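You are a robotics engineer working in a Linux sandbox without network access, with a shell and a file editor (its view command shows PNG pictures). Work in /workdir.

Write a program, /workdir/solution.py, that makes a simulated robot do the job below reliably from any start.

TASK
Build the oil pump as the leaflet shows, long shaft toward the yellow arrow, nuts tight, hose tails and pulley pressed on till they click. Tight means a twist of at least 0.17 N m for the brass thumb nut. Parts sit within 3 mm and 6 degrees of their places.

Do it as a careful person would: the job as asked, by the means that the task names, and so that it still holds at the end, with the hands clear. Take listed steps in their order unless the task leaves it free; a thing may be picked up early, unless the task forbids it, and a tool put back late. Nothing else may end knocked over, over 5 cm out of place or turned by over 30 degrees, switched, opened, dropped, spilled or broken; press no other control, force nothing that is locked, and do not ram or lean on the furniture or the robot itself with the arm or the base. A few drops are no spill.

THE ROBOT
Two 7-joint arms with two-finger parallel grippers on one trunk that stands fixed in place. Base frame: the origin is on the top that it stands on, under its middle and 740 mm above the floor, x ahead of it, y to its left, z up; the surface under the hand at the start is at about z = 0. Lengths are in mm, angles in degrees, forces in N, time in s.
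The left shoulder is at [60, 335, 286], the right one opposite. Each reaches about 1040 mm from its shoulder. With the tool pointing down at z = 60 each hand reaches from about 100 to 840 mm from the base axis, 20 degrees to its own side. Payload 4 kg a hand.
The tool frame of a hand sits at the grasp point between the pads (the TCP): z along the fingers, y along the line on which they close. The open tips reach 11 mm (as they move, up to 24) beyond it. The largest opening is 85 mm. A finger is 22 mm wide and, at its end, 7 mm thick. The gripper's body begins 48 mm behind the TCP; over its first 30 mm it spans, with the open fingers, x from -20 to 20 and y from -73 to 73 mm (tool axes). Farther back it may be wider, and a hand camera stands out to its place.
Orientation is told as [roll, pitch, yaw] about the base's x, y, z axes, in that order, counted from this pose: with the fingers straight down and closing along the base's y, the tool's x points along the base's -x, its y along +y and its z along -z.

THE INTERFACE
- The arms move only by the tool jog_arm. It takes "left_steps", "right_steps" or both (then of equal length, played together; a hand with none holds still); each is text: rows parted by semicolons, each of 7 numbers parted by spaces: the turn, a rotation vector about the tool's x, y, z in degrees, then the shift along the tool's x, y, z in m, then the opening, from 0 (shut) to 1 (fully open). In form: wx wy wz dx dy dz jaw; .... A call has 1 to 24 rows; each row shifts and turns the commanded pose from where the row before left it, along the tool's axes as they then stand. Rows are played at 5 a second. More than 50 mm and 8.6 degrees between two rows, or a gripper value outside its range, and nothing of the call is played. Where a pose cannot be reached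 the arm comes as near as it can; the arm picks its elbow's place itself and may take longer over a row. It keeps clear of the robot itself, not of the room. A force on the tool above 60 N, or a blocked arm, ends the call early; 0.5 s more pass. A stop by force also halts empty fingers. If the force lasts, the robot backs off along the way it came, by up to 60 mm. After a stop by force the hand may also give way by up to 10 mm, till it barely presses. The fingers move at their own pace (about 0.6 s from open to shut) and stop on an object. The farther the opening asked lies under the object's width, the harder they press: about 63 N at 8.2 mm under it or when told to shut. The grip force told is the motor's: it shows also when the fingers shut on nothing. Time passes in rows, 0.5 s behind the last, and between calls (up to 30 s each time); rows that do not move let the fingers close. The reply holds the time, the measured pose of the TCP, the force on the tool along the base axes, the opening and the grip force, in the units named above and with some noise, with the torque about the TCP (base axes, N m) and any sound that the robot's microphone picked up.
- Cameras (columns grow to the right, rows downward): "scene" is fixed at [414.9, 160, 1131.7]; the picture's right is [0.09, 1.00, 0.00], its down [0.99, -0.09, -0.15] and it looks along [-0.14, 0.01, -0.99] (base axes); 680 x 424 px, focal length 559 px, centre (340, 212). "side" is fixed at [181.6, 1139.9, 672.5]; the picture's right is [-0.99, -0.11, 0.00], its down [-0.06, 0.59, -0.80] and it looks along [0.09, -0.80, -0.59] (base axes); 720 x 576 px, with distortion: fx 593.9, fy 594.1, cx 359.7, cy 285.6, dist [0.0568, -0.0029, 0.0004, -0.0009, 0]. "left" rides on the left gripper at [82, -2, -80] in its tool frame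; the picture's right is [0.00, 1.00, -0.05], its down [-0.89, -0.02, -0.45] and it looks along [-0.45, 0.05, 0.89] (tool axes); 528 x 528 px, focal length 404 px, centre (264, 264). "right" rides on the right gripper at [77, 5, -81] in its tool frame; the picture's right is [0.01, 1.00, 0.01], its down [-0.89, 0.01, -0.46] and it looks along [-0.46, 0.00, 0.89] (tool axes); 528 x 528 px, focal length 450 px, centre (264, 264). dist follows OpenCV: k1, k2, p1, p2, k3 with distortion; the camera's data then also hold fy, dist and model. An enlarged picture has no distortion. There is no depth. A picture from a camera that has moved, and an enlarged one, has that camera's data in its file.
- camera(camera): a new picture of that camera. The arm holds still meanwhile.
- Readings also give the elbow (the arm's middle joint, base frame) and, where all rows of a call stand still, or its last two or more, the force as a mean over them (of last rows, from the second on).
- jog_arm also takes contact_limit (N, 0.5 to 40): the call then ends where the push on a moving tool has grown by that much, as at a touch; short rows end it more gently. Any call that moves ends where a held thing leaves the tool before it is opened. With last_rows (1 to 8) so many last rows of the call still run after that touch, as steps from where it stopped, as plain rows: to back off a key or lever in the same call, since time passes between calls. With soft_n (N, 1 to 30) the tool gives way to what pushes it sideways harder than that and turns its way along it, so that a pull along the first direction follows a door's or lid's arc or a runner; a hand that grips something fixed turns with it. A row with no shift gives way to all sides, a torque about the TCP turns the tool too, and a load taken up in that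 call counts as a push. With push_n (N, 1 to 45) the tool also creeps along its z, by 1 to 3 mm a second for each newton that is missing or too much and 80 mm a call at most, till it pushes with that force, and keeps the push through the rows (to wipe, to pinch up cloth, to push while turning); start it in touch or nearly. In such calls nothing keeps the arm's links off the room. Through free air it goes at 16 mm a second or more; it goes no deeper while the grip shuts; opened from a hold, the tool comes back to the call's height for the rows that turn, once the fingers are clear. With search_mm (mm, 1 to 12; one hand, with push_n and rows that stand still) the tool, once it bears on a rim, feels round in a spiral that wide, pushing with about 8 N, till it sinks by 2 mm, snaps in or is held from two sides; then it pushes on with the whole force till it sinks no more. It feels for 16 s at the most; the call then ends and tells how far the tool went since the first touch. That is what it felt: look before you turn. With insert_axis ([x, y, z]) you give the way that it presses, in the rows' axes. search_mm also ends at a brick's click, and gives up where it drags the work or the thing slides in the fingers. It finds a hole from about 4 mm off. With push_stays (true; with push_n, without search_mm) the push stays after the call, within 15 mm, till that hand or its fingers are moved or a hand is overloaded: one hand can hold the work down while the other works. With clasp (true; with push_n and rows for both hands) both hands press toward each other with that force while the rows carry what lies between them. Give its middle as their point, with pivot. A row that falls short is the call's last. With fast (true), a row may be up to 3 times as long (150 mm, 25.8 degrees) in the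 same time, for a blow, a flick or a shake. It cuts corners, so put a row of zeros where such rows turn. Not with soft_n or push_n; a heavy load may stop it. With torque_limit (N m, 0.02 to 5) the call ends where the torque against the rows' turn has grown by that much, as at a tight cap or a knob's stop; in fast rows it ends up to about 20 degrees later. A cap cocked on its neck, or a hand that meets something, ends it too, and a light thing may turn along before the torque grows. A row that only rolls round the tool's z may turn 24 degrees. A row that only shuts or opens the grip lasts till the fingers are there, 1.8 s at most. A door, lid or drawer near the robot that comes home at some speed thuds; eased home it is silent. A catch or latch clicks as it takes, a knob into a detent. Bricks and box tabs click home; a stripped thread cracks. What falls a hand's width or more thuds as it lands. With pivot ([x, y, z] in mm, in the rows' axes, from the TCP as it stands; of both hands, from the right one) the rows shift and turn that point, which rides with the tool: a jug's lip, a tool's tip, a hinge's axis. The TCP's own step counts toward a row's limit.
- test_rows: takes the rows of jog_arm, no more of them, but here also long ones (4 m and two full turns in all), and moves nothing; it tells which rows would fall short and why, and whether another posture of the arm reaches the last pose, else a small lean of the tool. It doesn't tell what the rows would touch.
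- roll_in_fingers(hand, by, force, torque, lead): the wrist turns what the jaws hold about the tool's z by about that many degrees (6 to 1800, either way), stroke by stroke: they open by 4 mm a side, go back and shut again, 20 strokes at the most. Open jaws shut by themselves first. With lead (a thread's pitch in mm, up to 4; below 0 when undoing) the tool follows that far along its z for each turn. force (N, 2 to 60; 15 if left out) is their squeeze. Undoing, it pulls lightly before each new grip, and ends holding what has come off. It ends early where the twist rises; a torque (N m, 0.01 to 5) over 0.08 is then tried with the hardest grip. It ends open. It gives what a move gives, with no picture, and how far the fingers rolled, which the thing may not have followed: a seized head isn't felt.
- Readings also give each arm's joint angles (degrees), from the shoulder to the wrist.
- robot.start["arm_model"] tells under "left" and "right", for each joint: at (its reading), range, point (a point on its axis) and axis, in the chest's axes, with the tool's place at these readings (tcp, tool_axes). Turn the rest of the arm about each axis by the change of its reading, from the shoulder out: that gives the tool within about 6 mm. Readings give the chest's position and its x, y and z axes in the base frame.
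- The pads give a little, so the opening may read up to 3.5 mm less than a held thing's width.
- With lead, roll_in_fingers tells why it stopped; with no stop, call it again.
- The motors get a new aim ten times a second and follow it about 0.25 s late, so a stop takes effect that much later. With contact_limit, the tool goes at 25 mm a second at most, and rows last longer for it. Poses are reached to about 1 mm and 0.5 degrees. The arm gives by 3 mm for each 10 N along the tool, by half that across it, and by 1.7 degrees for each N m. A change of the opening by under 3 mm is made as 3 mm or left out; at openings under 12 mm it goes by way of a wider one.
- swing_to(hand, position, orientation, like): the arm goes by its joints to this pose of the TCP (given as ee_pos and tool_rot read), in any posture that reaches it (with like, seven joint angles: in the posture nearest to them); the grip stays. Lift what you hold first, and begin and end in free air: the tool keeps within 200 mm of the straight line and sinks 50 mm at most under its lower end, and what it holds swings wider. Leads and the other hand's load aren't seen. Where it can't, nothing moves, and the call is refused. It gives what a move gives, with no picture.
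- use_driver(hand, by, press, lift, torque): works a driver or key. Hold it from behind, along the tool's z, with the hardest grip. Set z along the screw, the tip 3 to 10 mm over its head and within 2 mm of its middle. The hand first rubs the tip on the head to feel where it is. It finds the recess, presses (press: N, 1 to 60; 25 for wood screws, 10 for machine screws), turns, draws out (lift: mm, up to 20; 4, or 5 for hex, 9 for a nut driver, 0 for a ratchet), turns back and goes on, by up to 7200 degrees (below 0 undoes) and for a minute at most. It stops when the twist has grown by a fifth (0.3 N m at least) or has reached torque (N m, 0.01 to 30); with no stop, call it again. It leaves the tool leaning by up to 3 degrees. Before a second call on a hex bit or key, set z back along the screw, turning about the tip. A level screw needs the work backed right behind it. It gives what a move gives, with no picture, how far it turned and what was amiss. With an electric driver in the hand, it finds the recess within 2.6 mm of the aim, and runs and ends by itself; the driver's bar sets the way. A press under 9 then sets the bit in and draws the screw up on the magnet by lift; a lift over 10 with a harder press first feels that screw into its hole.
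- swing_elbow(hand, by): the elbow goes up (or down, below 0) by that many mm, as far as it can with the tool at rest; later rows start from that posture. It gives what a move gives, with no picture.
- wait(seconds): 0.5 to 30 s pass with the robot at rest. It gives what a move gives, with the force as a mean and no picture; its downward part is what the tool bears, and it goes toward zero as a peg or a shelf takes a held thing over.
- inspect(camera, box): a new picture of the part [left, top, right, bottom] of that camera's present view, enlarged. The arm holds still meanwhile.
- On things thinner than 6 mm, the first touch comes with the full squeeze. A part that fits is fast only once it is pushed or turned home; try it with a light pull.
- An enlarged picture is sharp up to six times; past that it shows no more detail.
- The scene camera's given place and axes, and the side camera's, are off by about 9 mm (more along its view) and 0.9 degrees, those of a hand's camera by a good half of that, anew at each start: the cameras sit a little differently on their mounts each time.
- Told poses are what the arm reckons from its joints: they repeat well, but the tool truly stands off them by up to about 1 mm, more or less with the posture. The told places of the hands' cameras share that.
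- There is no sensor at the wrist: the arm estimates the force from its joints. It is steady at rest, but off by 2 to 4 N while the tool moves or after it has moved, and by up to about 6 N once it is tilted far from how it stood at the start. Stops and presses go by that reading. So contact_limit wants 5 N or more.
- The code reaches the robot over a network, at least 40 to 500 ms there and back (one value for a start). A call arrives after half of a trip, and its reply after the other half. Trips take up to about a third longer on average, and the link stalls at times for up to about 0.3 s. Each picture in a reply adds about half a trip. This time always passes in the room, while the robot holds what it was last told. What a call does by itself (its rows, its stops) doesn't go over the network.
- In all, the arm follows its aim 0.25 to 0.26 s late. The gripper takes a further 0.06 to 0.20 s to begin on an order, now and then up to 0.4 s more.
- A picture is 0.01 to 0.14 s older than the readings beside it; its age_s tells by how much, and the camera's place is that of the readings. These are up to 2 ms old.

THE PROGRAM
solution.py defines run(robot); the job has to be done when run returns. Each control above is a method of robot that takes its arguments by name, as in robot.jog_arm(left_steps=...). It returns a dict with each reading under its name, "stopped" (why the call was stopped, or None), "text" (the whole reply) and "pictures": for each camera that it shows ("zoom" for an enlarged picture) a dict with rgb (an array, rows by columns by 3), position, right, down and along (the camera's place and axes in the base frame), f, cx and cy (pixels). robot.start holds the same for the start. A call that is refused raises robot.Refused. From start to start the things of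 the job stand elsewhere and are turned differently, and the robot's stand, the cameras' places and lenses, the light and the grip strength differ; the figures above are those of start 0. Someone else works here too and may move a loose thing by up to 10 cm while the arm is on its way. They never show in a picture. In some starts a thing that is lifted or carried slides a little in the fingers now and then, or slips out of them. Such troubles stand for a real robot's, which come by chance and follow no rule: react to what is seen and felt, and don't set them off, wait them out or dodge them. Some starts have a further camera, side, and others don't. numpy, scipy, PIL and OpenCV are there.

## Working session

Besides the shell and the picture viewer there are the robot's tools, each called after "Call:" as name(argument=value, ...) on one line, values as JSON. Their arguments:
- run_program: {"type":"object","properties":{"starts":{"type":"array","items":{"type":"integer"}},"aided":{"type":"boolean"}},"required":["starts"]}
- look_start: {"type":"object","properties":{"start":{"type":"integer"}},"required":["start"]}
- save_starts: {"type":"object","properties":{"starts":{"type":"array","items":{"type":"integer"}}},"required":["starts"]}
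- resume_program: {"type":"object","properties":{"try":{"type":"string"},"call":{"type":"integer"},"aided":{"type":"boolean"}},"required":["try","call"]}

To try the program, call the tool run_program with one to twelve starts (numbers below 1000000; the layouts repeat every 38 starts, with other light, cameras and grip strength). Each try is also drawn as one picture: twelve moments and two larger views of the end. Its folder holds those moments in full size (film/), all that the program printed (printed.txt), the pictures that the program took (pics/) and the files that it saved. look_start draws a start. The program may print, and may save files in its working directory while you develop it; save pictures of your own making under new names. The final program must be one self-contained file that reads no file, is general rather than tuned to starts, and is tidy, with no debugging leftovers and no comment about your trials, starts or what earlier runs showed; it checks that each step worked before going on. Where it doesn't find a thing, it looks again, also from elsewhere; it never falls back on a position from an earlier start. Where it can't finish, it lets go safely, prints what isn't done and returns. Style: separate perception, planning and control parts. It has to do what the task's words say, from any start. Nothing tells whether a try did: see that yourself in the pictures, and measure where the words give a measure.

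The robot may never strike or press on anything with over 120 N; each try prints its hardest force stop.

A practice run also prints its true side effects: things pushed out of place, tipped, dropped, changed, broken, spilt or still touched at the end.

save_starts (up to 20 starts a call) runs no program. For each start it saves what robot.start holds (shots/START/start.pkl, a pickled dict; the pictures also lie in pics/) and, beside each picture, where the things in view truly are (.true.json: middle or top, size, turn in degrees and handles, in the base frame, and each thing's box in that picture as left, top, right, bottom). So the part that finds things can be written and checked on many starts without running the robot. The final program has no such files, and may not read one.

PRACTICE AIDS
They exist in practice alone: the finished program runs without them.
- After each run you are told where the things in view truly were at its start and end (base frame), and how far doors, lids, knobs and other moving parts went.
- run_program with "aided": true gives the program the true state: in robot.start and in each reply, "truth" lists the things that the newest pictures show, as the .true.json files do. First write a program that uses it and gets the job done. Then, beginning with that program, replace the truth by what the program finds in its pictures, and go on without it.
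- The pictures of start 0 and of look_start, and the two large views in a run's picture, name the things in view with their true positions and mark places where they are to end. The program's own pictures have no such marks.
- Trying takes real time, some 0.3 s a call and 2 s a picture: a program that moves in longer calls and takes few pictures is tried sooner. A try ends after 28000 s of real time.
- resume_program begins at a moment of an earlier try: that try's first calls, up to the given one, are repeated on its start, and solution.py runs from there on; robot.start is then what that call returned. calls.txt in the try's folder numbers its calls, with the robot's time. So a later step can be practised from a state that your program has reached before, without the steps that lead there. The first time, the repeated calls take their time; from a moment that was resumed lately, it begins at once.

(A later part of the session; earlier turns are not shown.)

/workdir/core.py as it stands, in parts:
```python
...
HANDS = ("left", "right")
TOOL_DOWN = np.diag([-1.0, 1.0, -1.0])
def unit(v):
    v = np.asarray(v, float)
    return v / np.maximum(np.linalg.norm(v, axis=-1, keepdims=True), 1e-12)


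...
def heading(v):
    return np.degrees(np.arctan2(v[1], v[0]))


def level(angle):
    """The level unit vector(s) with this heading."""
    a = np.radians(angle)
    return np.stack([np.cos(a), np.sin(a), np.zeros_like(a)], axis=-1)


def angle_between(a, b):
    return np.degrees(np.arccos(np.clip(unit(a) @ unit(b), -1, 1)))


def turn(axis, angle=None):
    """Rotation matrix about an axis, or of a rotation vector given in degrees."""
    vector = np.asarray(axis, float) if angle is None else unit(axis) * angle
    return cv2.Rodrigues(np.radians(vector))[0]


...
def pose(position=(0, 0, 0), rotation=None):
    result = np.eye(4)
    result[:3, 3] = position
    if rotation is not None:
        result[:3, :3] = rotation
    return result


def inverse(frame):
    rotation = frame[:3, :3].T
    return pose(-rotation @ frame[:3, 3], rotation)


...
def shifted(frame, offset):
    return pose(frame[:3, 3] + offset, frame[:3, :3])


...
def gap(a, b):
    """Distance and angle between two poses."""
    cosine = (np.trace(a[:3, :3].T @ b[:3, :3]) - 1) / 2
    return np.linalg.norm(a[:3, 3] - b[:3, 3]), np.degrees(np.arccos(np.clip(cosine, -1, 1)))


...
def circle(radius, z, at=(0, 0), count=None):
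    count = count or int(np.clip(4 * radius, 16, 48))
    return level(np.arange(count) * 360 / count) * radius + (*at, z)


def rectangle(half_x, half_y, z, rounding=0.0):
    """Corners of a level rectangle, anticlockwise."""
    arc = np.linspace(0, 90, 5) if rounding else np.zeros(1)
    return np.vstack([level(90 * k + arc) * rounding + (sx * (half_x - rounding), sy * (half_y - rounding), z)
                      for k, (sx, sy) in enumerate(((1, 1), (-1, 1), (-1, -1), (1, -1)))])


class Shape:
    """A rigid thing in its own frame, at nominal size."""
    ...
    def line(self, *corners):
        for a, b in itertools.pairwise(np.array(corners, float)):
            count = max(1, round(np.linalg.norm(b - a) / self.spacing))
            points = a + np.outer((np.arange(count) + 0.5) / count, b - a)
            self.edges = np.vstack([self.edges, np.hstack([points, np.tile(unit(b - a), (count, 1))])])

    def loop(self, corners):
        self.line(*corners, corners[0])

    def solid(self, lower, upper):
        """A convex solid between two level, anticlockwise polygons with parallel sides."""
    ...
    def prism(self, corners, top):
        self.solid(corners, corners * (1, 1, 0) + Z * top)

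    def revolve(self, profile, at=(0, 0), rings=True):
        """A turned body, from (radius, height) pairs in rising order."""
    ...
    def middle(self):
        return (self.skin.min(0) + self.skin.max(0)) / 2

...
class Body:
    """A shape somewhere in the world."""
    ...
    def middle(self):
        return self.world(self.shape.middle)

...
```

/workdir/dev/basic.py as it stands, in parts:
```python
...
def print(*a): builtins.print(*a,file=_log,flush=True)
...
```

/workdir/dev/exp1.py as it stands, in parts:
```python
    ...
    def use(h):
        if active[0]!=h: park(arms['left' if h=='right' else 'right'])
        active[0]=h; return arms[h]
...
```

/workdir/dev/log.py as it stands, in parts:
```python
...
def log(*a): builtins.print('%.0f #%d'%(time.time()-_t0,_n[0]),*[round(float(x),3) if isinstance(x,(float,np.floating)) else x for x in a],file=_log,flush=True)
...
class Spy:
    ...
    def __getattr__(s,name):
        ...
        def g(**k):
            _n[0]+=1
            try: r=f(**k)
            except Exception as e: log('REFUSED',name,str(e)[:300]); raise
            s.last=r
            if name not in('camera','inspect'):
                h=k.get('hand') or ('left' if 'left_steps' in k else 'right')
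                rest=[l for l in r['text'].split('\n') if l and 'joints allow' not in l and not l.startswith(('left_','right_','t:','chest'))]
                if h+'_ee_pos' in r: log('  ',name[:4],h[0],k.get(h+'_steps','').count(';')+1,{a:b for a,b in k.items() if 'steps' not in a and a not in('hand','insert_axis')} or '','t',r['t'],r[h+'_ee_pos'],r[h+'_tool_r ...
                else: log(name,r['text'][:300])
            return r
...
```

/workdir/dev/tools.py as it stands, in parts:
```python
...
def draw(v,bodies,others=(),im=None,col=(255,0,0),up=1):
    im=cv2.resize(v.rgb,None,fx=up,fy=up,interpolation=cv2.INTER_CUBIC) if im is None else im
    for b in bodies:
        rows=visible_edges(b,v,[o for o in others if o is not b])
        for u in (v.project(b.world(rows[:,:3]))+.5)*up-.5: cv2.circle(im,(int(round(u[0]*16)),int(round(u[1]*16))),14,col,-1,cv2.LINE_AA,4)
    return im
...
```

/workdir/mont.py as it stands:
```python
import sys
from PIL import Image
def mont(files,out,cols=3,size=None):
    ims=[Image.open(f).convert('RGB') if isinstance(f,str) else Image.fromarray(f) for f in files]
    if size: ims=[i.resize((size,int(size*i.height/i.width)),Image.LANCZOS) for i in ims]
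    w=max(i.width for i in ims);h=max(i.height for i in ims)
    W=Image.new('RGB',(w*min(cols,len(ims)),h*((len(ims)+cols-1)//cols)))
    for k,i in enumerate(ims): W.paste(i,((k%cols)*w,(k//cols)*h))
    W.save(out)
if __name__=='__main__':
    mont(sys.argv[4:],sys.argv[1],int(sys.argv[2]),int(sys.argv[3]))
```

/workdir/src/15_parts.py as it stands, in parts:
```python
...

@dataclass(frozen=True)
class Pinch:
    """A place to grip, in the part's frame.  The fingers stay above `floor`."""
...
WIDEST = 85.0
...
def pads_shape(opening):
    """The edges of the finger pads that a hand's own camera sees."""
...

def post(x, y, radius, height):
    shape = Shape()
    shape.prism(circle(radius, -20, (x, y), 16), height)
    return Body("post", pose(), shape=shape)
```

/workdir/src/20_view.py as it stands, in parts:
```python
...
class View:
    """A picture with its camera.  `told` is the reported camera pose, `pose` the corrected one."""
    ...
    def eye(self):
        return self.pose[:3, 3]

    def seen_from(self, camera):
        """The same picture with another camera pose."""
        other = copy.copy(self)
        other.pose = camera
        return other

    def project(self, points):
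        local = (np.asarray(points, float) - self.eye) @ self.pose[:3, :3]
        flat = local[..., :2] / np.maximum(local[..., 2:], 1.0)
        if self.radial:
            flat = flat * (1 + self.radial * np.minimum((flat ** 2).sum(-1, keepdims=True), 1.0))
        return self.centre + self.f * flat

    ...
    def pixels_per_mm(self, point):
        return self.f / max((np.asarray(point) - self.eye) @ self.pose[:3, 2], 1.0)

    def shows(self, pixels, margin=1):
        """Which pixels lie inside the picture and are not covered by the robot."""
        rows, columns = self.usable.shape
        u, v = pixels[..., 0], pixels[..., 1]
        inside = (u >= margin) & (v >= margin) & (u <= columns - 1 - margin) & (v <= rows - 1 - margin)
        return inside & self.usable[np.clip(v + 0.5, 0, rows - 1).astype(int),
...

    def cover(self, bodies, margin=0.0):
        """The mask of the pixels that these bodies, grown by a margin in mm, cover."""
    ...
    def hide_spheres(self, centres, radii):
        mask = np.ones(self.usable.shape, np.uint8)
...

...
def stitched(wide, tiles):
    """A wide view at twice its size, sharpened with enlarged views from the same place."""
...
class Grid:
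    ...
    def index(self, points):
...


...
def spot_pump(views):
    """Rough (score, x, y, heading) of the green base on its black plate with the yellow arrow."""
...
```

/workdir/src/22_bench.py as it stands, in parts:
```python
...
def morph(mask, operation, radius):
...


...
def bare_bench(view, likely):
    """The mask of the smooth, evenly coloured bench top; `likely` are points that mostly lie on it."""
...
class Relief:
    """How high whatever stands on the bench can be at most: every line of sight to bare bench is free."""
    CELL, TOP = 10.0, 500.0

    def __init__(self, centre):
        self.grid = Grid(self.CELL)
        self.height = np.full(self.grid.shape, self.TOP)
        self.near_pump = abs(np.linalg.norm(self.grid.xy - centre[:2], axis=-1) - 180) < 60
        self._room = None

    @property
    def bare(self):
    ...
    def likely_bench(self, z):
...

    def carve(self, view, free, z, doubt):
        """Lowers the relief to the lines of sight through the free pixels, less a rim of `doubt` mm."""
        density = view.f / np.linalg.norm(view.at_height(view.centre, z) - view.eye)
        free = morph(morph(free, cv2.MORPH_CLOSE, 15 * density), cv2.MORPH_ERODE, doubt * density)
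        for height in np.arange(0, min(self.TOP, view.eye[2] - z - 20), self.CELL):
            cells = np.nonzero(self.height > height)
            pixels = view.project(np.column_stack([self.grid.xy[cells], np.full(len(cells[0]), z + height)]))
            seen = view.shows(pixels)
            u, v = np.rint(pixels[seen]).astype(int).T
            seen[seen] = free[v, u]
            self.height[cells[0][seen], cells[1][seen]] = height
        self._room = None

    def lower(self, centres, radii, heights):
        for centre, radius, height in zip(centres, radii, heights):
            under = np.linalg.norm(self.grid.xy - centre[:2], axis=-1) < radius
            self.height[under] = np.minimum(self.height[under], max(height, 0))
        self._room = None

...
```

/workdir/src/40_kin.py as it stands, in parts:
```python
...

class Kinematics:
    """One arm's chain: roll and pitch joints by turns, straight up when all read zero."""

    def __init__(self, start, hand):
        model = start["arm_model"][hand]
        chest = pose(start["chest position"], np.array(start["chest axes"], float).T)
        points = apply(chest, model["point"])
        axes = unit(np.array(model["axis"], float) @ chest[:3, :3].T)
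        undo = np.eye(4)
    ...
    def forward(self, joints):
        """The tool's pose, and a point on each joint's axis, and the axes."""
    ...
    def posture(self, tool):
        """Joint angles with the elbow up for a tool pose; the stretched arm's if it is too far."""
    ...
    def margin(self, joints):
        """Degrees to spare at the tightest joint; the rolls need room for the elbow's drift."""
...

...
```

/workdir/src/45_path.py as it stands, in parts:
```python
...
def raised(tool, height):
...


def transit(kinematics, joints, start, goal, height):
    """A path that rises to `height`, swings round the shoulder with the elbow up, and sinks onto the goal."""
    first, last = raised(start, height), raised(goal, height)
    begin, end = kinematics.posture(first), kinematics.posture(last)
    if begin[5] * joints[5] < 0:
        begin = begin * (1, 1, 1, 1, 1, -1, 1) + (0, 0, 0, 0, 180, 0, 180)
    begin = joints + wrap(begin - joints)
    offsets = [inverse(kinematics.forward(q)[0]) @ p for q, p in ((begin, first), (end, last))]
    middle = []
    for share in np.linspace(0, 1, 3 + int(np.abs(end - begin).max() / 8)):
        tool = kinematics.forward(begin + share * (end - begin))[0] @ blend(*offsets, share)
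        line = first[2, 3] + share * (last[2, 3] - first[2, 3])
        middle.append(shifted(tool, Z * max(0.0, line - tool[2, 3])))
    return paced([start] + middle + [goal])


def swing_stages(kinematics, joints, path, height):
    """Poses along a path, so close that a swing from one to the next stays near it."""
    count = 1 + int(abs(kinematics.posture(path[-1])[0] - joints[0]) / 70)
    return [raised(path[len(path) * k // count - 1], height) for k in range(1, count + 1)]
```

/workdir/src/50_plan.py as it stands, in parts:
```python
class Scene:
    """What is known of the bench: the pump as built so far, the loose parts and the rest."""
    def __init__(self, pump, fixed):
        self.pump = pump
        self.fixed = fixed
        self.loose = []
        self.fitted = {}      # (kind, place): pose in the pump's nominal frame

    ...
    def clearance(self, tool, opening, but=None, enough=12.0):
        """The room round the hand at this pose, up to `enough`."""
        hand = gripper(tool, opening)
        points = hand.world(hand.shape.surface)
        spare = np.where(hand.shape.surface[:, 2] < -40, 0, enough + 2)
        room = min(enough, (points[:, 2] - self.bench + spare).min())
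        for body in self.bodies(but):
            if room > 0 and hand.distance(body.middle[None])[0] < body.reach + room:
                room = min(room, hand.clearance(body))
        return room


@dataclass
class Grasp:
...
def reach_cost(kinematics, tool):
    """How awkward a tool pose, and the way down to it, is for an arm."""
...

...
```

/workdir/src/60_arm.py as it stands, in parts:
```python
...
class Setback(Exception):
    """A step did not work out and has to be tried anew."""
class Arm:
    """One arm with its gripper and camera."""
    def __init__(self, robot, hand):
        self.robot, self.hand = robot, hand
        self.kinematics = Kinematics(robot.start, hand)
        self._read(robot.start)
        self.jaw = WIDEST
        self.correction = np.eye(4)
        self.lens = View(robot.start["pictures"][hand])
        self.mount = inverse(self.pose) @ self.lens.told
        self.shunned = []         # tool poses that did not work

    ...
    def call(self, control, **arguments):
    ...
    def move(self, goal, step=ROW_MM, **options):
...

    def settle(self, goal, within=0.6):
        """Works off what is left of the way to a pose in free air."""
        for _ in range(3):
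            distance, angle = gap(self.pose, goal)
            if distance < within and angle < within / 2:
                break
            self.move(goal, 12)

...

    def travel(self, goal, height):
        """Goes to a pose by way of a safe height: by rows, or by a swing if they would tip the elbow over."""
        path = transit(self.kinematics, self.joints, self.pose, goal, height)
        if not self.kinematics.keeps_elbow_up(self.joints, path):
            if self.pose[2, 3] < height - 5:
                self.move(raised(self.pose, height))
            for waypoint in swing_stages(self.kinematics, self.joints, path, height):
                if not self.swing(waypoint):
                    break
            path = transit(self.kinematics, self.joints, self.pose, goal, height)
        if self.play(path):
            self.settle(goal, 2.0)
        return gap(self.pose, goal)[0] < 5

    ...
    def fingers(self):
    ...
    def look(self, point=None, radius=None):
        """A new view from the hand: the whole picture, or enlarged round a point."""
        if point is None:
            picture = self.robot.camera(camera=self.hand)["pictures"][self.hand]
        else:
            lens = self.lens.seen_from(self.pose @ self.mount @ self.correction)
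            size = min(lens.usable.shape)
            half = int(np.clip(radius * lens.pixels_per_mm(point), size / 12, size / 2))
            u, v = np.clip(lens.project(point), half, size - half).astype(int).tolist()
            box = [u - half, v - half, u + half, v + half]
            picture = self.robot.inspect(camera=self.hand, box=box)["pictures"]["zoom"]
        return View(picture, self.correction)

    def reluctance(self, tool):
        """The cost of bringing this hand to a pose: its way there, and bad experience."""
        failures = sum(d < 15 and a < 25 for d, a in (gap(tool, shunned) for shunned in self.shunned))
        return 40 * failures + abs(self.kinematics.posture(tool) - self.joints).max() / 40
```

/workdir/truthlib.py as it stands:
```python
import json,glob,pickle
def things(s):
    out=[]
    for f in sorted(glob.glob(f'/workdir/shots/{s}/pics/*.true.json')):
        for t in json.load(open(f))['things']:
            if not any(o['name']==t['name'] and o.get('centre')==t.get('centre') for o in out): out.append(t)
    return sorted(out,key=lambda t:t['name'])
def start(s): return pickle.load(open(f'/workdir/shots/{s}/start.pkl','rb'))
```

View /workdir/v/a.png

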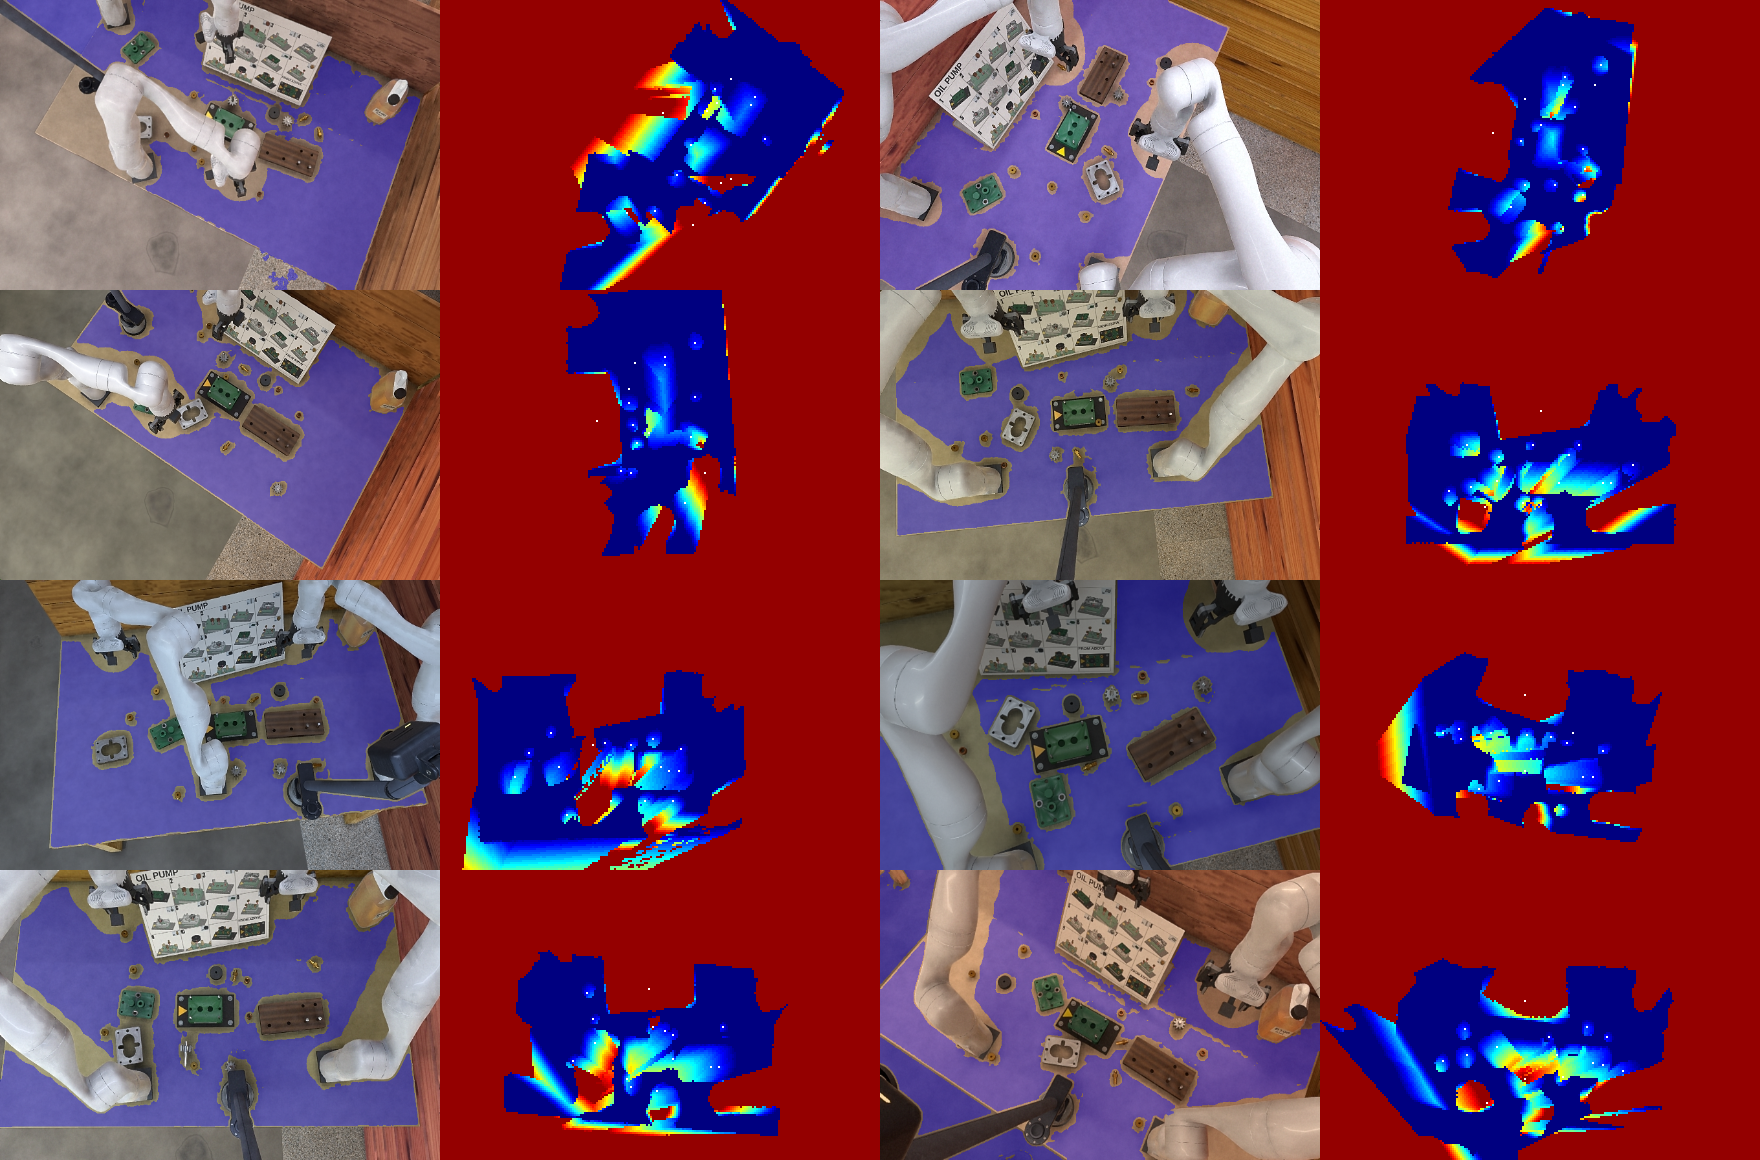

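```bash
cd /workdir/dev; cat > b2.py <<'E'
from tools import *
from truthlib import *
ims=[]
def stand():
    s=Shape(4)
    s.revolve([(55,0),(55,12),(45,12),(45,45)]); s.revolve([(18,100),(18,500)],(-20,0),rings=False)
    for z in (60,100): s.loop(rectangle(60,25,z)+(10,0,0))
    for y in (330,-330):
        s.loop(rectangle(50,50,8)+(60,y,0)); s.revolve([(46,8),(46,280)],(60,y),rings=False)
    return Body('x',pose(),shape=s)
for s in range(38):
    st=start(s)
    if 'side' not in st['pictures']: continue
    v=View(st['pictures']['side']); u=v.project([0,0,90])
    if not v.shows(u,40): continue
    w=int(130*v.pixels_per_mm([0,0,90])); print(s,v.eye.round(),w)
    im=draw(v,[stand()],up=3); 
    ims.append(cv2.resize(cv2.getRectSubPix(im,(6*w,6*w),tuple(u*3)),(380,380)))
mont(ims[:8],'/workdir/v/a.png',4)
E
python3 b2.py
```

```text
0 [ 182. 1140.  672.] 62
1 [ 366. 1163.  892.] 70
2 [-260.  417.  954.] 84
3 [-482. 1433. 1166.] 55
4 [1096. -590.  973.] 67
5 [ 681.  590. 1187.] 74
6 [903. 626. 654.] 62
7 [623. 688. 652.] 76
8 [182. 734. 660.] 94
9 [1168. -265. 1086.] 64
10 [-699. 1037.  818.] 73
11 [903. -91. 752.] 83
12 [-173. -381.  866.] 103
13 [ 52. 374. 967.] 90
14 [-401.  886.  864.] 84
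15 [-294.  794. 1104.] 76
16 [-126.  546.  866.] 84
17 [-257.  988.  409.] 73
19 [-228.  390.  721.] 118
20 [981. 442. 706.] 60
21 [283. 881. 634.] 74
22 [921. 430. 706.] 79
23 [ 843. -516.  776.] 74
24 [-146.  601.  903.] 84
25 [-526.  438. 1211.] 79
26 [685. 727. 778.] 63
27 [ 952. -285. 1273.] 68
28 [600. 657. 668.] 75
29 [-144.  602.  875.] 101
30 [-421.  681. 1165.] 77
31 [410. 524. 830.] 85
32 [819.  68. 929.] 67
33 [583. 747. 655.] 69
34 [1128. -347.  898.] 58
35 [ 581. -478.  853.] 74
36 [1012.  102. 1243.] 66
37 [-175.  721. 1204.] 73
```

View /workdir/v/a.png

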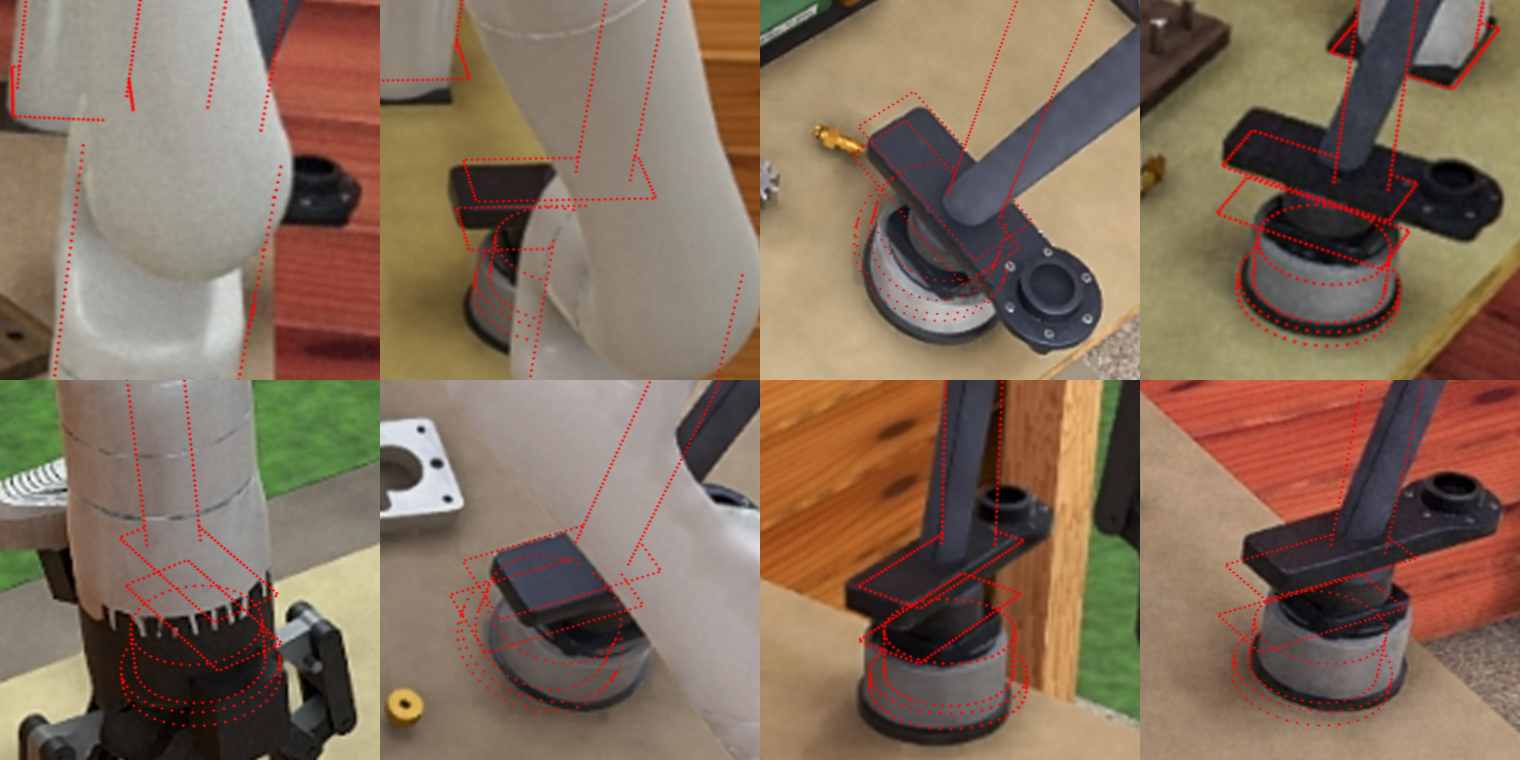

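```bash
cd /workdir && python3 - <<'E'
s=open('src/15_parts.py').read()
s=s[:s.index('def post(x')]+'''def stand(shoulders):
    """The robot's own fixed parts: the camera mast and the arms' columns."""
    foot, pole, column = Shape(), Shape(10.0), Shape()
    foot.revolve([(54, -12), (54, 6), (49, 6), (49, 55), (35, 62), (35, 84)])
    foot.prism(rectangle(96, 26, 84) - 28 * X, 110)
    foot.loop(rectangle(96, 26, 110) - 28 * X)
    pole.solid(circle(20, 110, (-12, 0), 8), circle(20, 600, (-110, 0), 8))
    pole.line((8, 0, 110), (-90, 0, 600))
    column.prism(rectangle(52, 52, -12), 3)
    column.revolve([(48, 3), (48, 60), (48, 120), (50, 180), (62, 240), (62, 335)])
    return [Body("stand", pose(at), shape=shape) for shape, at in
            [(foot, 0 * X), (pole, 0 * X)] + [(column, shoulder * (1, 1, 0)) for shoulder in shoulders]]


'''
open('src/15_parts.py','w').write(s)

s=open('src/22_bench.py').read()
s=s.replace('''    CELL, TOP = 10.0, 500.0
''','''    CELL = 10.0
    TOP = 500.0           # this high means a wall, or unknown
    TALLEST = 300.0       # of things that stand on the bench
''')
s=s.replace('''            self.height[cells[0][seen], cells[1][seen]] = height
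        self._room = None
''','''            self.height[cells[0][seen], cells[1][seen]] = height
        if self.bare.any():
            hull = cv2.convexHull(np.argwhere(self.bare)[:, ::-1].astype(np.int32))
            self.bench = cv2.fillConvexPoly(np.zeros(self.grid.shape, np.uint8), hull, 1).astype(bool)
            self.height[self.bench] = np.minimum(self.height[self.bench], self.TALLEST)
        self._room = None
''').replace('''        self._room = None

    @property''','''        self.bench = self.near_pump
        self._room = None

    @property''')
open('src/22_bench.py','w').write(s)

s=open('src/45_path.py').read()
s=s.replace("def transit(kinematics, joints, start, goal, height):","def transit(kinematics, joints, start, goal, height, tuck=0.0):").replace('''and sinks onto the goal."""''','''and sinks onto the goal.

    Halfway it is drawn toward the shoulder by the share `tuck` of its reach beyond the folded arm's.
    """''').replace('''        middle.append(shifted(tool, Z * max(0.0, line - tool[2, 3])))
''','''        outward = (tool[:3, 3] - kinematics.shoulder) * (1, 1, 0)
        inward = tuck * np.sin(np.pi * share) * max(0.0, np.linalg.norm(outward) - 290)
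        middle.append(shifted(raised(tool, line), -inward * unit(outward)))
''')
s=s[:s.index('def swing_stages')]+'''def swing_stages(kinematics, joints, path, height):
    """Poses along a path, so close that swings from one to the next stay near it."""
    tools = [raised(tool, height) for tool in path]
    points = np.array([tool[:3, 3] for tool in tools])
    for count in range(1, 6):
        stages = [tools[max(0, len(tools) * k // count - 1)] for k in range(1, count + 1)]
        pairs = list(itertools.pairwise([joints] + [kinematics.posture(stage) for stage in stages]))
        halfway = [kinematics.forward((a + b) / 2)[0][:3, 3] for a, b in pairs]
        strays = [np.linalg.norm(points - point, axis=1).min() for point in halfway]
        if max(abs(a[0] - b[0]) for a, b in pairs) < 90 and max(strays[count > 1:]) < 40:
            break
    return stages


'''
open('src/45_path.py','w').write(s)

s=open('src/50_plan.py').read()
s=s.replace('''        self.loose = []
''','''        self.relief = Relief(pump.middle)
        self.loose = []
''',1)
s=s.replace('''@dataclass
class Grasp:''','''    def crowding(self, kinematics, joints):
        """By how many mm an arm in this posture comes too near the leaflet, the walls and the like."""
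        centres, radii = kinematics.spheres(joints)
        lack = radii + 15 - self.relief.room(centres - Z * self.bench)
        return max(0.0, lack[UPPER_ARM:].max(), lack[COLUMN:UPPER_ARM].max() / 4)


def arm_gap(spheres, other_spheres):
    (centres, radii), (other_centres, other_radii) = spheres, other_spheres
    return (np.linalg.norm(centres[:, None] - other_centres, axis=-1) - radii[:, None] - other_radii).min()


def plan_route(scene, arm, goal, lowest):
    """The height and the tuck of the lowest path to a goal that keeps clear of what is tall."""
    chosen = (np.inf, lowest, 0.0)
    for rise, tuck in itertools.product(range(0, 301, 75), (0.0, 0.5, 0.9)):
        cost = rise / 15 + 8 * tuck
        if cost < chosen[0] and (rise == 0 or lowest + rise < 480):
            path = transit(arm.kinematics, arm.joints, arm.pose, goal, lowest + rise, tuck)
            lacks = [scene.crowding(arm.kinematics, arm.kinematics.posture(tool)) for tool in path]
            chosen = min(chosen, (cost + np.square(lacks).sum() / 60, lowest + rise, tuck))
    return chosen[1:]


def swept_spheres(kinematics, tools):
    spheres = [kinematics.spheres(kinematics.posture(tool)) for tool in tools]
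    return np.vstack([centres for centres, _ in spheres]), np.concatenate([radii for _, radii in spheres])


def plan_parking(scene, arm, busy):
    """A pose for an idle arm that is clear of the room, of the pump and of the spheres `busy`."""
    kinematics, options = arm.kinematics, []
    for azimuth, radius, spin in itertools.product(range(-120, 121, 15), (290, 380), (-80, 0, 80)):
        place = kinematics.shoulder * (1, 1, 0) + level(azimuth) * radius + Z * 370
        tool = pose(place, turn(Z * (azimuth + 180 + spin)) @ TOOL_DOWN)
        joints = kinematics.posture(tool)
        centres, radii = kinematics.spheres(joints)
        room = arm_gap((centres[COLUMN:], radii[COLUMN:]), busy)
        away = np.linalg.norm((place - scene.pump.middle)[:2])
        options.append((3 * scene.crowding(kinematics, joints) + 6 * max(0.0, 60 - room) - 0.15 * min(room, 250)
                        - 0.05 * min(away, 600) + abs(joints - arm.joints).max() / 15, tool))
    return min(options, key=lambda option: option[0])[1]


def plan_vantage(scene, arm, target, distance, points, weights):
    """(merit, tool pose) of the arm's best place for seeing weighted points round a target."""
    leans = [turn(level(angle) * tilt) for tilt in (20, 38) for angle in range(0, 360, 45)]
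    chosen = (-np.inf, None)
    for lean, yaw in itertools.product([np.eye(3)] + leans, range(0, 360, 30)):
        rotation = lean @ turn(Z * yaw) @ TOOL_DOWN
        lens = arm.lens.seen_from(pose(target - distance * rotation[:, 2], rotation @ turn(X * -6)))
        tool = lens.pose @ inverse(arm.mount)
        joints = arm.kinematics.posture(tool)
        if arm.kinematics.margin(joints) < 3 or tool[2, 3] < scene.bench + 150:
            continue
        steep = unit(lens.eye - points)[:, 2] ** 2
        merit = (100 * (weights * steep) @ lens.shows(lens.project(points), 35) / weights.sum()
                 - arm.reluctance(tool) - angle_between(tool[:3, 2], -Z) / 20)
        if merit > chosen[0]:
            merit -= 2 * scene.crowding(arm.kinematics, joints)
        if merit > chosen[0] and scene.clearance(tool, WIDEST, enough=40.0) > 39:
            chosen = (merit, tool)
    return chosen


def calibration_poses(scene, kinematics):
    """Tool poses that show the pump's base from three sides."""
    centre = scene.pump.pose[:3, 3]
    azimuth, poses = heading(centre - kinematics.shoulder), []
    for spin, distance in ((-105, 140), (0, 190), (105, 140)):
        rotations = [turn(level(azimuth + 90) * lean) @ turn(Z * (azimuth + 180 + spin)) @ TOOL_DOWN
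                     for lean in range(-40, 41, 5)]
        poses.append(min((pose(centre - distance * rotation[:, 2], rotation) for rotation in rotations),
                         key=lambda tool: reach_cost(kinematics, tool)))
    return poses


@dataclass
class Grasp:''').replace("        return room\n\n\n    def crowding","        return room\n\n    def crowding")
open('src/50_plan.py','w').write(s)

s=open('src/40_kin.py').read()
s=s.replace('''class Kinematics:''','''COLUMN, UPPER_ARM = 9, 17      # an arm's spheres up to these cover its column, and its upper arm and elbow


class Kinematics:''')
open('src/40_kin.py','w').write(s)

s=open('src/60_arm.py').read()
s=s.replace("def travel(self, goal, height):","def travel(self, goal, height, tuck=0.0):").replace('''self.pose, goal, height)
        if not''','''self.pose, goal, height, tuck)
        if not''')
s=s.replace('''        self.shunned''','''        self.lens.usable = ~self.lens.cover([self.fingers()], 4)
        self.shunned''',1)
s=s.replace('''    def reluctance''','''    def look_sharply(self):
        """The whole picture at twice the detail."""
        size = min(self.lens.usable.shape)
        side = size * 6 // 11
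        corners = itertools.product((0, size - side), repeat=2)
        tiles = [self._enlarged([u, v, u + side, v + side]) for u, v in corners]
        return stitched(self.look(), tiles)

    def _enlarged(self, box):
        return View(self.robot.inspect(camera=self.hand, box=box)["pictures"]["zoom"], self.correction)

    def spheres(self):
        return self.kinematics.spheres(self.joints)

    def reluctance''')
a=s.index('        if point is None:'); b=s.index('    def look_sharply')
s=s[:a]+'''        if point is None:
            return View(self.robot.camera(camera=self.hand)["pictures"][self.hand], self.correction)
        lens = self.lens.seen_from(self.pose @ self.mount @ self.correction)
        size = min(lens.usable.shape)
        half = int(np.clip(radius * lens.pixels_per_mm(point), size / 12, size / 2))
        u, v = np.clip(lens.project(point), half, size - half).astype(int).tolist()
        return self._enlarged([u - half, v - half, u + half, v + half])

'''+s[b:]
open('src/60_arm.py','w').write(s)
E
cat > src/70_cell.py <<'E'
class Workcell:
    """Both arms and what they know of the bench: moving about, and looking for things."""

    def __init__(self, robot):
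        self.robot = robot
        self.arms = {hand: Arm(robot, hand) for hand in HANDS}
        self.scene = None
        self.last_used = None

    def other(self, arm):
        return next(other for other in self.arms.values() if other is not arm)

    def go(self, arm, goal, above_bench=150.0):
        """Brings a hand to a pose in free air, after the other arm has made way.  Tells whether it arrived."""
        height, tuck = plan_route(self.scene, arm, goal, self.scene.bench + above_bench)
        busy = swept_spheres(arm.kinematics, transit(arm.kinematics, arm.joints, arm.pose, goal, height, tuck))
        idle = self.other(arm)
        centres, radii = idle.spheres()
        if idle is self.last_used or arm_gap((centres[COLUMN:], radii[COLUMN:]), busy) < 70:
            self.park(idle, busy)
        self.last_used = arm
        return arm.travel(goal, height, tuck)

    def park(self, arm, busy):
        goal = plan_parking(self.scene, arm, busy)
        if max(gap(arm.pose, goal)) > 10:
            arm.travel(goal, *plan_route(self.scene, arm, goal, self.scene.bench + 225))

    def without_robot(self, view, arm=None, margin=8):
        """The view with the arms, and the fingers of the hand that took it, marked as of no use."""
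        for each in self.arms.values():
            centres, radii = each.spheres()
            view.hide_spheres(centres[:UPPER_ARM + 3] if each is arm else centres, radii + margin)
        if arm:
            view.usable &= ~view.cover([arm.fingers()], margin / 2)
        return view

    def find_pump(self):
        pictures = self.robot.start["pictures"]
        views = {name: self.without_robot(View(picture), self.arms.get(name), 12) for name, picture in pictures.items()}
        evidence = [View(picture) for picture in pictures.values()]
        score, x, y, yaw = spot_pump(evidence)
        for arm, swing in itertools.product(self.arms.values(), (1, -2)):
            if score > 0.14:
                break
            rotation = turn(X * (-25 if arm.hand == "left" else 25) * swing) @ arm.pose[:3, :3]
            arm.move(pose(arm.pose[:3, 3], rotation))
            evidence.append(arm.look())
            score, x, y, yaw = spot_pump(evidence)
        if score == 0:
            raise Setback("the pump's base was not found")
        shoulders = [arm.kinematics.shoulder for arm in self.arms.values()]
        self.scene = scene = Scene(Body("base", pose((x, y, 28), turn(Z * yaw)), 0.96), stand(shoulders))
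        for name in sorted(views, key=lambda name: name != "scene"):
            free = bare_bench(views[name], scene.relief.likely_bench(scene.bench))
            scene.relief.carve(views[name], free, scene.bench, 8 if name in HANDS else 20)
        scene.relief.lower([scene.pump.middle, 0 * X] + shoulders, (150, 130, 130, 130), (0, 0, 0, 0))
        for arm in self.arms.values():
            centres, radii = arm.spheres()
            scene.relief.lower(centres, radii + 20, centres[:, 2] - radii - 20)

    def calibrate(self, arm):
        """Measures the base and the seat of this hand's camera together."""
        scene = self.scene
        poses = calibration_poses(scene, arm.kinematics)
        if arm.reluctance(poses[-1]) < arm.reluctance(poses[0]):
            poses.reverse()
        arm.jaw, views, pad_views = 30.0, [], []
        for tool in poses:
            self.go(arm, tool, 160)
            arm.rest()
            views.append(self.without_robot(arm.look(scene.pump.middle, 90), arm))
            pads = Body("pads", arm.pose, shape=pads_shape(arm.opening))
            pad_views.append((arm.look(pads.middle, 32), pads))
        base, arm.correction = max((calibrate(views, scene.pump, *pair) for pair in pad_views),
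                                   key=lambda result: result[0].score)
        if base.score < 0.5:
            raise Setback("the pump's base could not be measured")
        scene.pump = base
        return views, pad_views

    def watch(self, arm):
        """Takes a sharp view from where the hand is, and brings the scene up to date with it."""
        scene = self.scene
        arm.rest()
        view = self.without_robot(arm.look_sharply(), arm, 4)
        bare = bare_bench(view, scene.relief.likely_bench(scene.bench))
        self.digest(view, bare)
        known = view.cover([scene.pump] + scene.loose, 12) & view.usable
        scene.relief.carve(view, bare | known, scene.bench, 2)
        return view

    def search(self, centre, spread, done, most_views):
        """Looks over the bench, first near a centre, until `done()`."""
        scene, grid = self.scene, self.scene.relief.grid
        points = grid.points(scene.bench)
        interest = np.exp(-np.linalg.norm(points - centre, axis=-1) / spread)
        for _ in range(most_views):
            if done():
                break
            low = morph(scene.relief.height < 100, cv2.MORPH_DILATE, 3)
            weights = interest * np.where(low, 1.0, 0.1) * morph(scene.relief.bench, cv2.MORPH_DILATE, 8)
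            target = points[np.unravel_index(ndimage.gaussian_filter(weights, 10).argmax(), grid.shape)]
            options = []
            for arm in self.arms.values():
                merit, tool = plan_vantage(scene, arm, target, 490, points[::3, ::3].reshape(-1, 3),
                                           weights[::3, ::3].ravel())
                options.append((merit + 8 * (arm is self.last_used), arm, tool))
            _, arm, tool = max(options, key=lambda option: option[0])
            interest[np.linalg.norm(points - target, axis=-1) < 130] *= 0.4
            if tool is not None:
                arm.jaw = WIDEST
                self.go(arm, tool, 250)
                view = self.watch(arm)
                view.usable = morph(view.usable, cv2.MORPH_ERODE, 25)
                interest[view.shows(view.project(points), 60) & (unit(view.eye - points)[..., 2] > 0.65)] *= 0.08
        return done()


E
python3 - <<'E'
s=open('/workdir/src/60_arm.py').read()
s=s.replace('''    def settle(self''','''    def rest(self):
        self.call("wait", seconds=0.5)

    def settle(self''')
open('/workdir/src/60_arm.py','w').write(s)
s=open('/workdir/dev/log.py').read()
s=s.replace("not in('camera','inspect')","not in('camera','inspect','wait')")
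open('/workdir/dev/log.py','w').write(s)
E
cat > dev/collect3.py <<'E'
def pack(v): return dict(rgb=cv2.imencode('.png',v.rgb)[1],f=v.f,centre=v.centre,told=v.told,pose=v.pose,usable=np.packbits(v.usable))
def run(robot):
    try:
        robot=Spy(robot); c=Workcell(robot); c.find_pump(); D=dict(views=[],cal={},rough=c.scene.pump.pose)
        for a in sorted(c.arms.values(),key=lambda a:np.linalg.norm(a.pose[:3,3]-c.scene.pump.middle)):
            try:
                V,P=c.calibrate(a); p=c.scene.pump; log('cal',a.hand,p.pose[:3,3],heading(p.pose[:,0]),p.scale,p.score,c.scene.bench,a.correction[:3,3])
            except Setback: log('CAL FAILED',a.hand)
        def digest(v,bare): D['views'].append(pack(v)); log('view',c.last_used.hand,v.eye)
        c.digest=digest
        c.search(c.scene.pump.middle,500,lambda:False,7)
        D['pump']=(c.scene.pump.pose,c.scene.pump.scale); D['height']=c.scene.relief.height
        pickle.dump(D,open('data.pkl','wb'))
    except Exception: log(traceback.format_exc())
E
python3 build.py dev/log.py dev/collect3.py
```

```text
(no output)
```

Call:
run_program(starts=[36,18], aided=true)

```text
start 36: the program ran to its end; ended at 123 s after 87 calls; force stops 0; side effects: none; picture: runs/010_start36/film.png
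truly, at the start (base frame, mm): gear case middle [95.0, 178.0, 7.0], turned -56.0 degrees; pump cover middle [447.0, 249.0, 10.0], turned -57.0 degrees; long shaft gear middle [289.0, 97.0, 46.0], turned -20.0 degrees; short shaft gear middle [374.0, -402.0, 19.0], turned -95.0 degrees; bronze bush middle [364.0, -218.0, 4.0], turned -109.0 degrees; dowel pin middle [240.0, -278.0, 23.0], turned -19.0 degrees; bronze bush middle [338.0, -158.0, 4.0], turned -167.0 degrees; dowel pin middle [238.0, -321.0, 23.0], turned -132.0 degrees; hose tail middle [443.0, -49.0, 5.0], turned 26.0 degrees; hose tail middle [140.0, -337.0, 5.0], turned 37.0 degrees; brass thumb nut middle [183.0, -263.0, 7.0], turned 21.0 degrees; brass thumb nut middle [358.0, 473.0, 7.0], turned -66.0 degrees; brass thumb nut middle [446.0, 116.0, 7.0], turned -10.0 degrees; brass thumb nut middle [223.0, 147.0, 7.0], turned -50.0 degrees; belt pulley middle [376.0, 128.0, 5.0], turned -31.0 degrees; jerrycan cap middle [568.0, -619.0, 187.0], turned -33.0 degrees
truly, at the end (base frame, mm): gear case middle [95.0, 178.0, 7.0], turned -56.0 degrees; pump cover middle [447.0, 249.0, 10.0], turned -57.0 degrees; long shaft gear middle [289.0, 97.0, 46.0], turned -20.0 degrees; short shaft gear middle [374.0, -402.0, 19.0], turned -95.0 degrees; bronze bush middle [364.0, -218.0, 4.0], turned -109.0 degrees; dowel pin middle [240.0, -278.0, 23.0], turned -19.0 degrees; bronze bush middle [338.0, -158.0, 4.0], turned -167.0 degrees; dowel pin middle [238.0, -321.0, 23.0], turned -132.0 degrees; hose tail middle [443.0, -49.0, 5.0], turned 26.0 degrees; hose tail middle [140.0, -337.0, 5.0], turned 37.0 degrees; brass thumb nut middle [183.0, -263.0, 7.0], turned 21.0 degrees; brass thumb nut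 middle [358.0, 473.0, 7.0], turned -66.0 degrees; brass thumb nut middle [446.0, 116.0, 7.0], turned -10.0 degrees; brass thumb nut middle [223.0, 147.0, 7.0], turned -50.0 degrees; belt pulley middle [376.0, 128.0, 5.0], turned -31.0 degrees; jerrycan cap middle [568.0, -619.0, 187.0], turned -33.0 degrees

start 18: the program ran to its end; ended at 147 s after 126 calls; force stops 0; side effects: none; picture: runs/010_start18/film.png
truly, at the start (base frame, mm): gear case middle [353.0, -232.0, 1.0], turned 44.0 degrees; pump cover middle [162.0, 138.0, 4.0], turned 141.0 degrees; long shaft gear middle [662.0, -180.0, 33.0], turned 83.0 degrees; short shaft gear middle [565.0, -11.0, 14.0], turned 124.0 degrees; bronze bush middle [487.0, 87.0, -2.0], turned 155.0 degrees; dowel pin middle [767.0, -121.0, 17.0], turned -6.0 degrees; bronze bush middle [768.0, -283.0, -2.0], turned -9.0 degrees; dowel pin middle [809.0, -126.0, 17.0], turned -6.0 degrees; hose tail middle [699.0, 70.0, 0.0], turned 72.0 degrees; hose tail middle [455.0, -219.0, 0.0], turned 73.0 degrees; brass thumb nut middle [268.0, -78.0, 2.0], turned 109.0 degrees; brass thumb nut middle [269.0, 72.0, 2.0], turned -67.0 degrees; brass thumb nut middle [50.0, -115.0, 2.0], turned 158.0 degrees; brass thumb nut middle [221.0, -224.0, 2.0], turned 127.0 degrees; belt pulley middle [865.0, -310.0, -1.0], turned -46.0 degrees; oil pump leaflet middle [526.0, 231.0, 119.0], turned -9.0 degrees
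truly, at the end (base frame, mm): gear case middle [353.0, -232.0, 1.0], turned 44.0 degrees; pump cover middle [162.0, 138.0, 4.0], turned 141.0 degrees; long shaft gear middle [662.0, -180.0, 33.0], turned 83.0 degrees; short shaft gear middle [565.0, -11.0, 14.0], turned 124.0 degrees; bronze bush middle [487.0, 87.0, -2.0], turned 155.0 degrees; dowel pin middle [767.0, -121.0, 17.0], turned -6.0 degrees; bronze bush middle [768.0, -283.0, -2.0], turned -9.0 degrees; dowel pin middle [809.0, -126.0, 17.0], turned -6.0 degrees; hose tail middle [699.0, 70.0, 0.0], turned 72.0 degrees; hose tail middle [455.0, -219.0, 0.0], turned 73.0 degrees; brass thumb nut middle [268.0, -78.0, 2.0], turned 109.0 degrees; brass thumb nut middle [269.0, 72.0, 2.0], turned -67.0 degrees; brass thumb nut middle [50.0, -115.0, 2.0], turned 158.0 degrees; brass thumb nut middle [221.0, -224.0, 2.0], turned 127.0 degrees; belt pulley middle [865.0, -310.0, -1.0], turned -46.0 degrees
```

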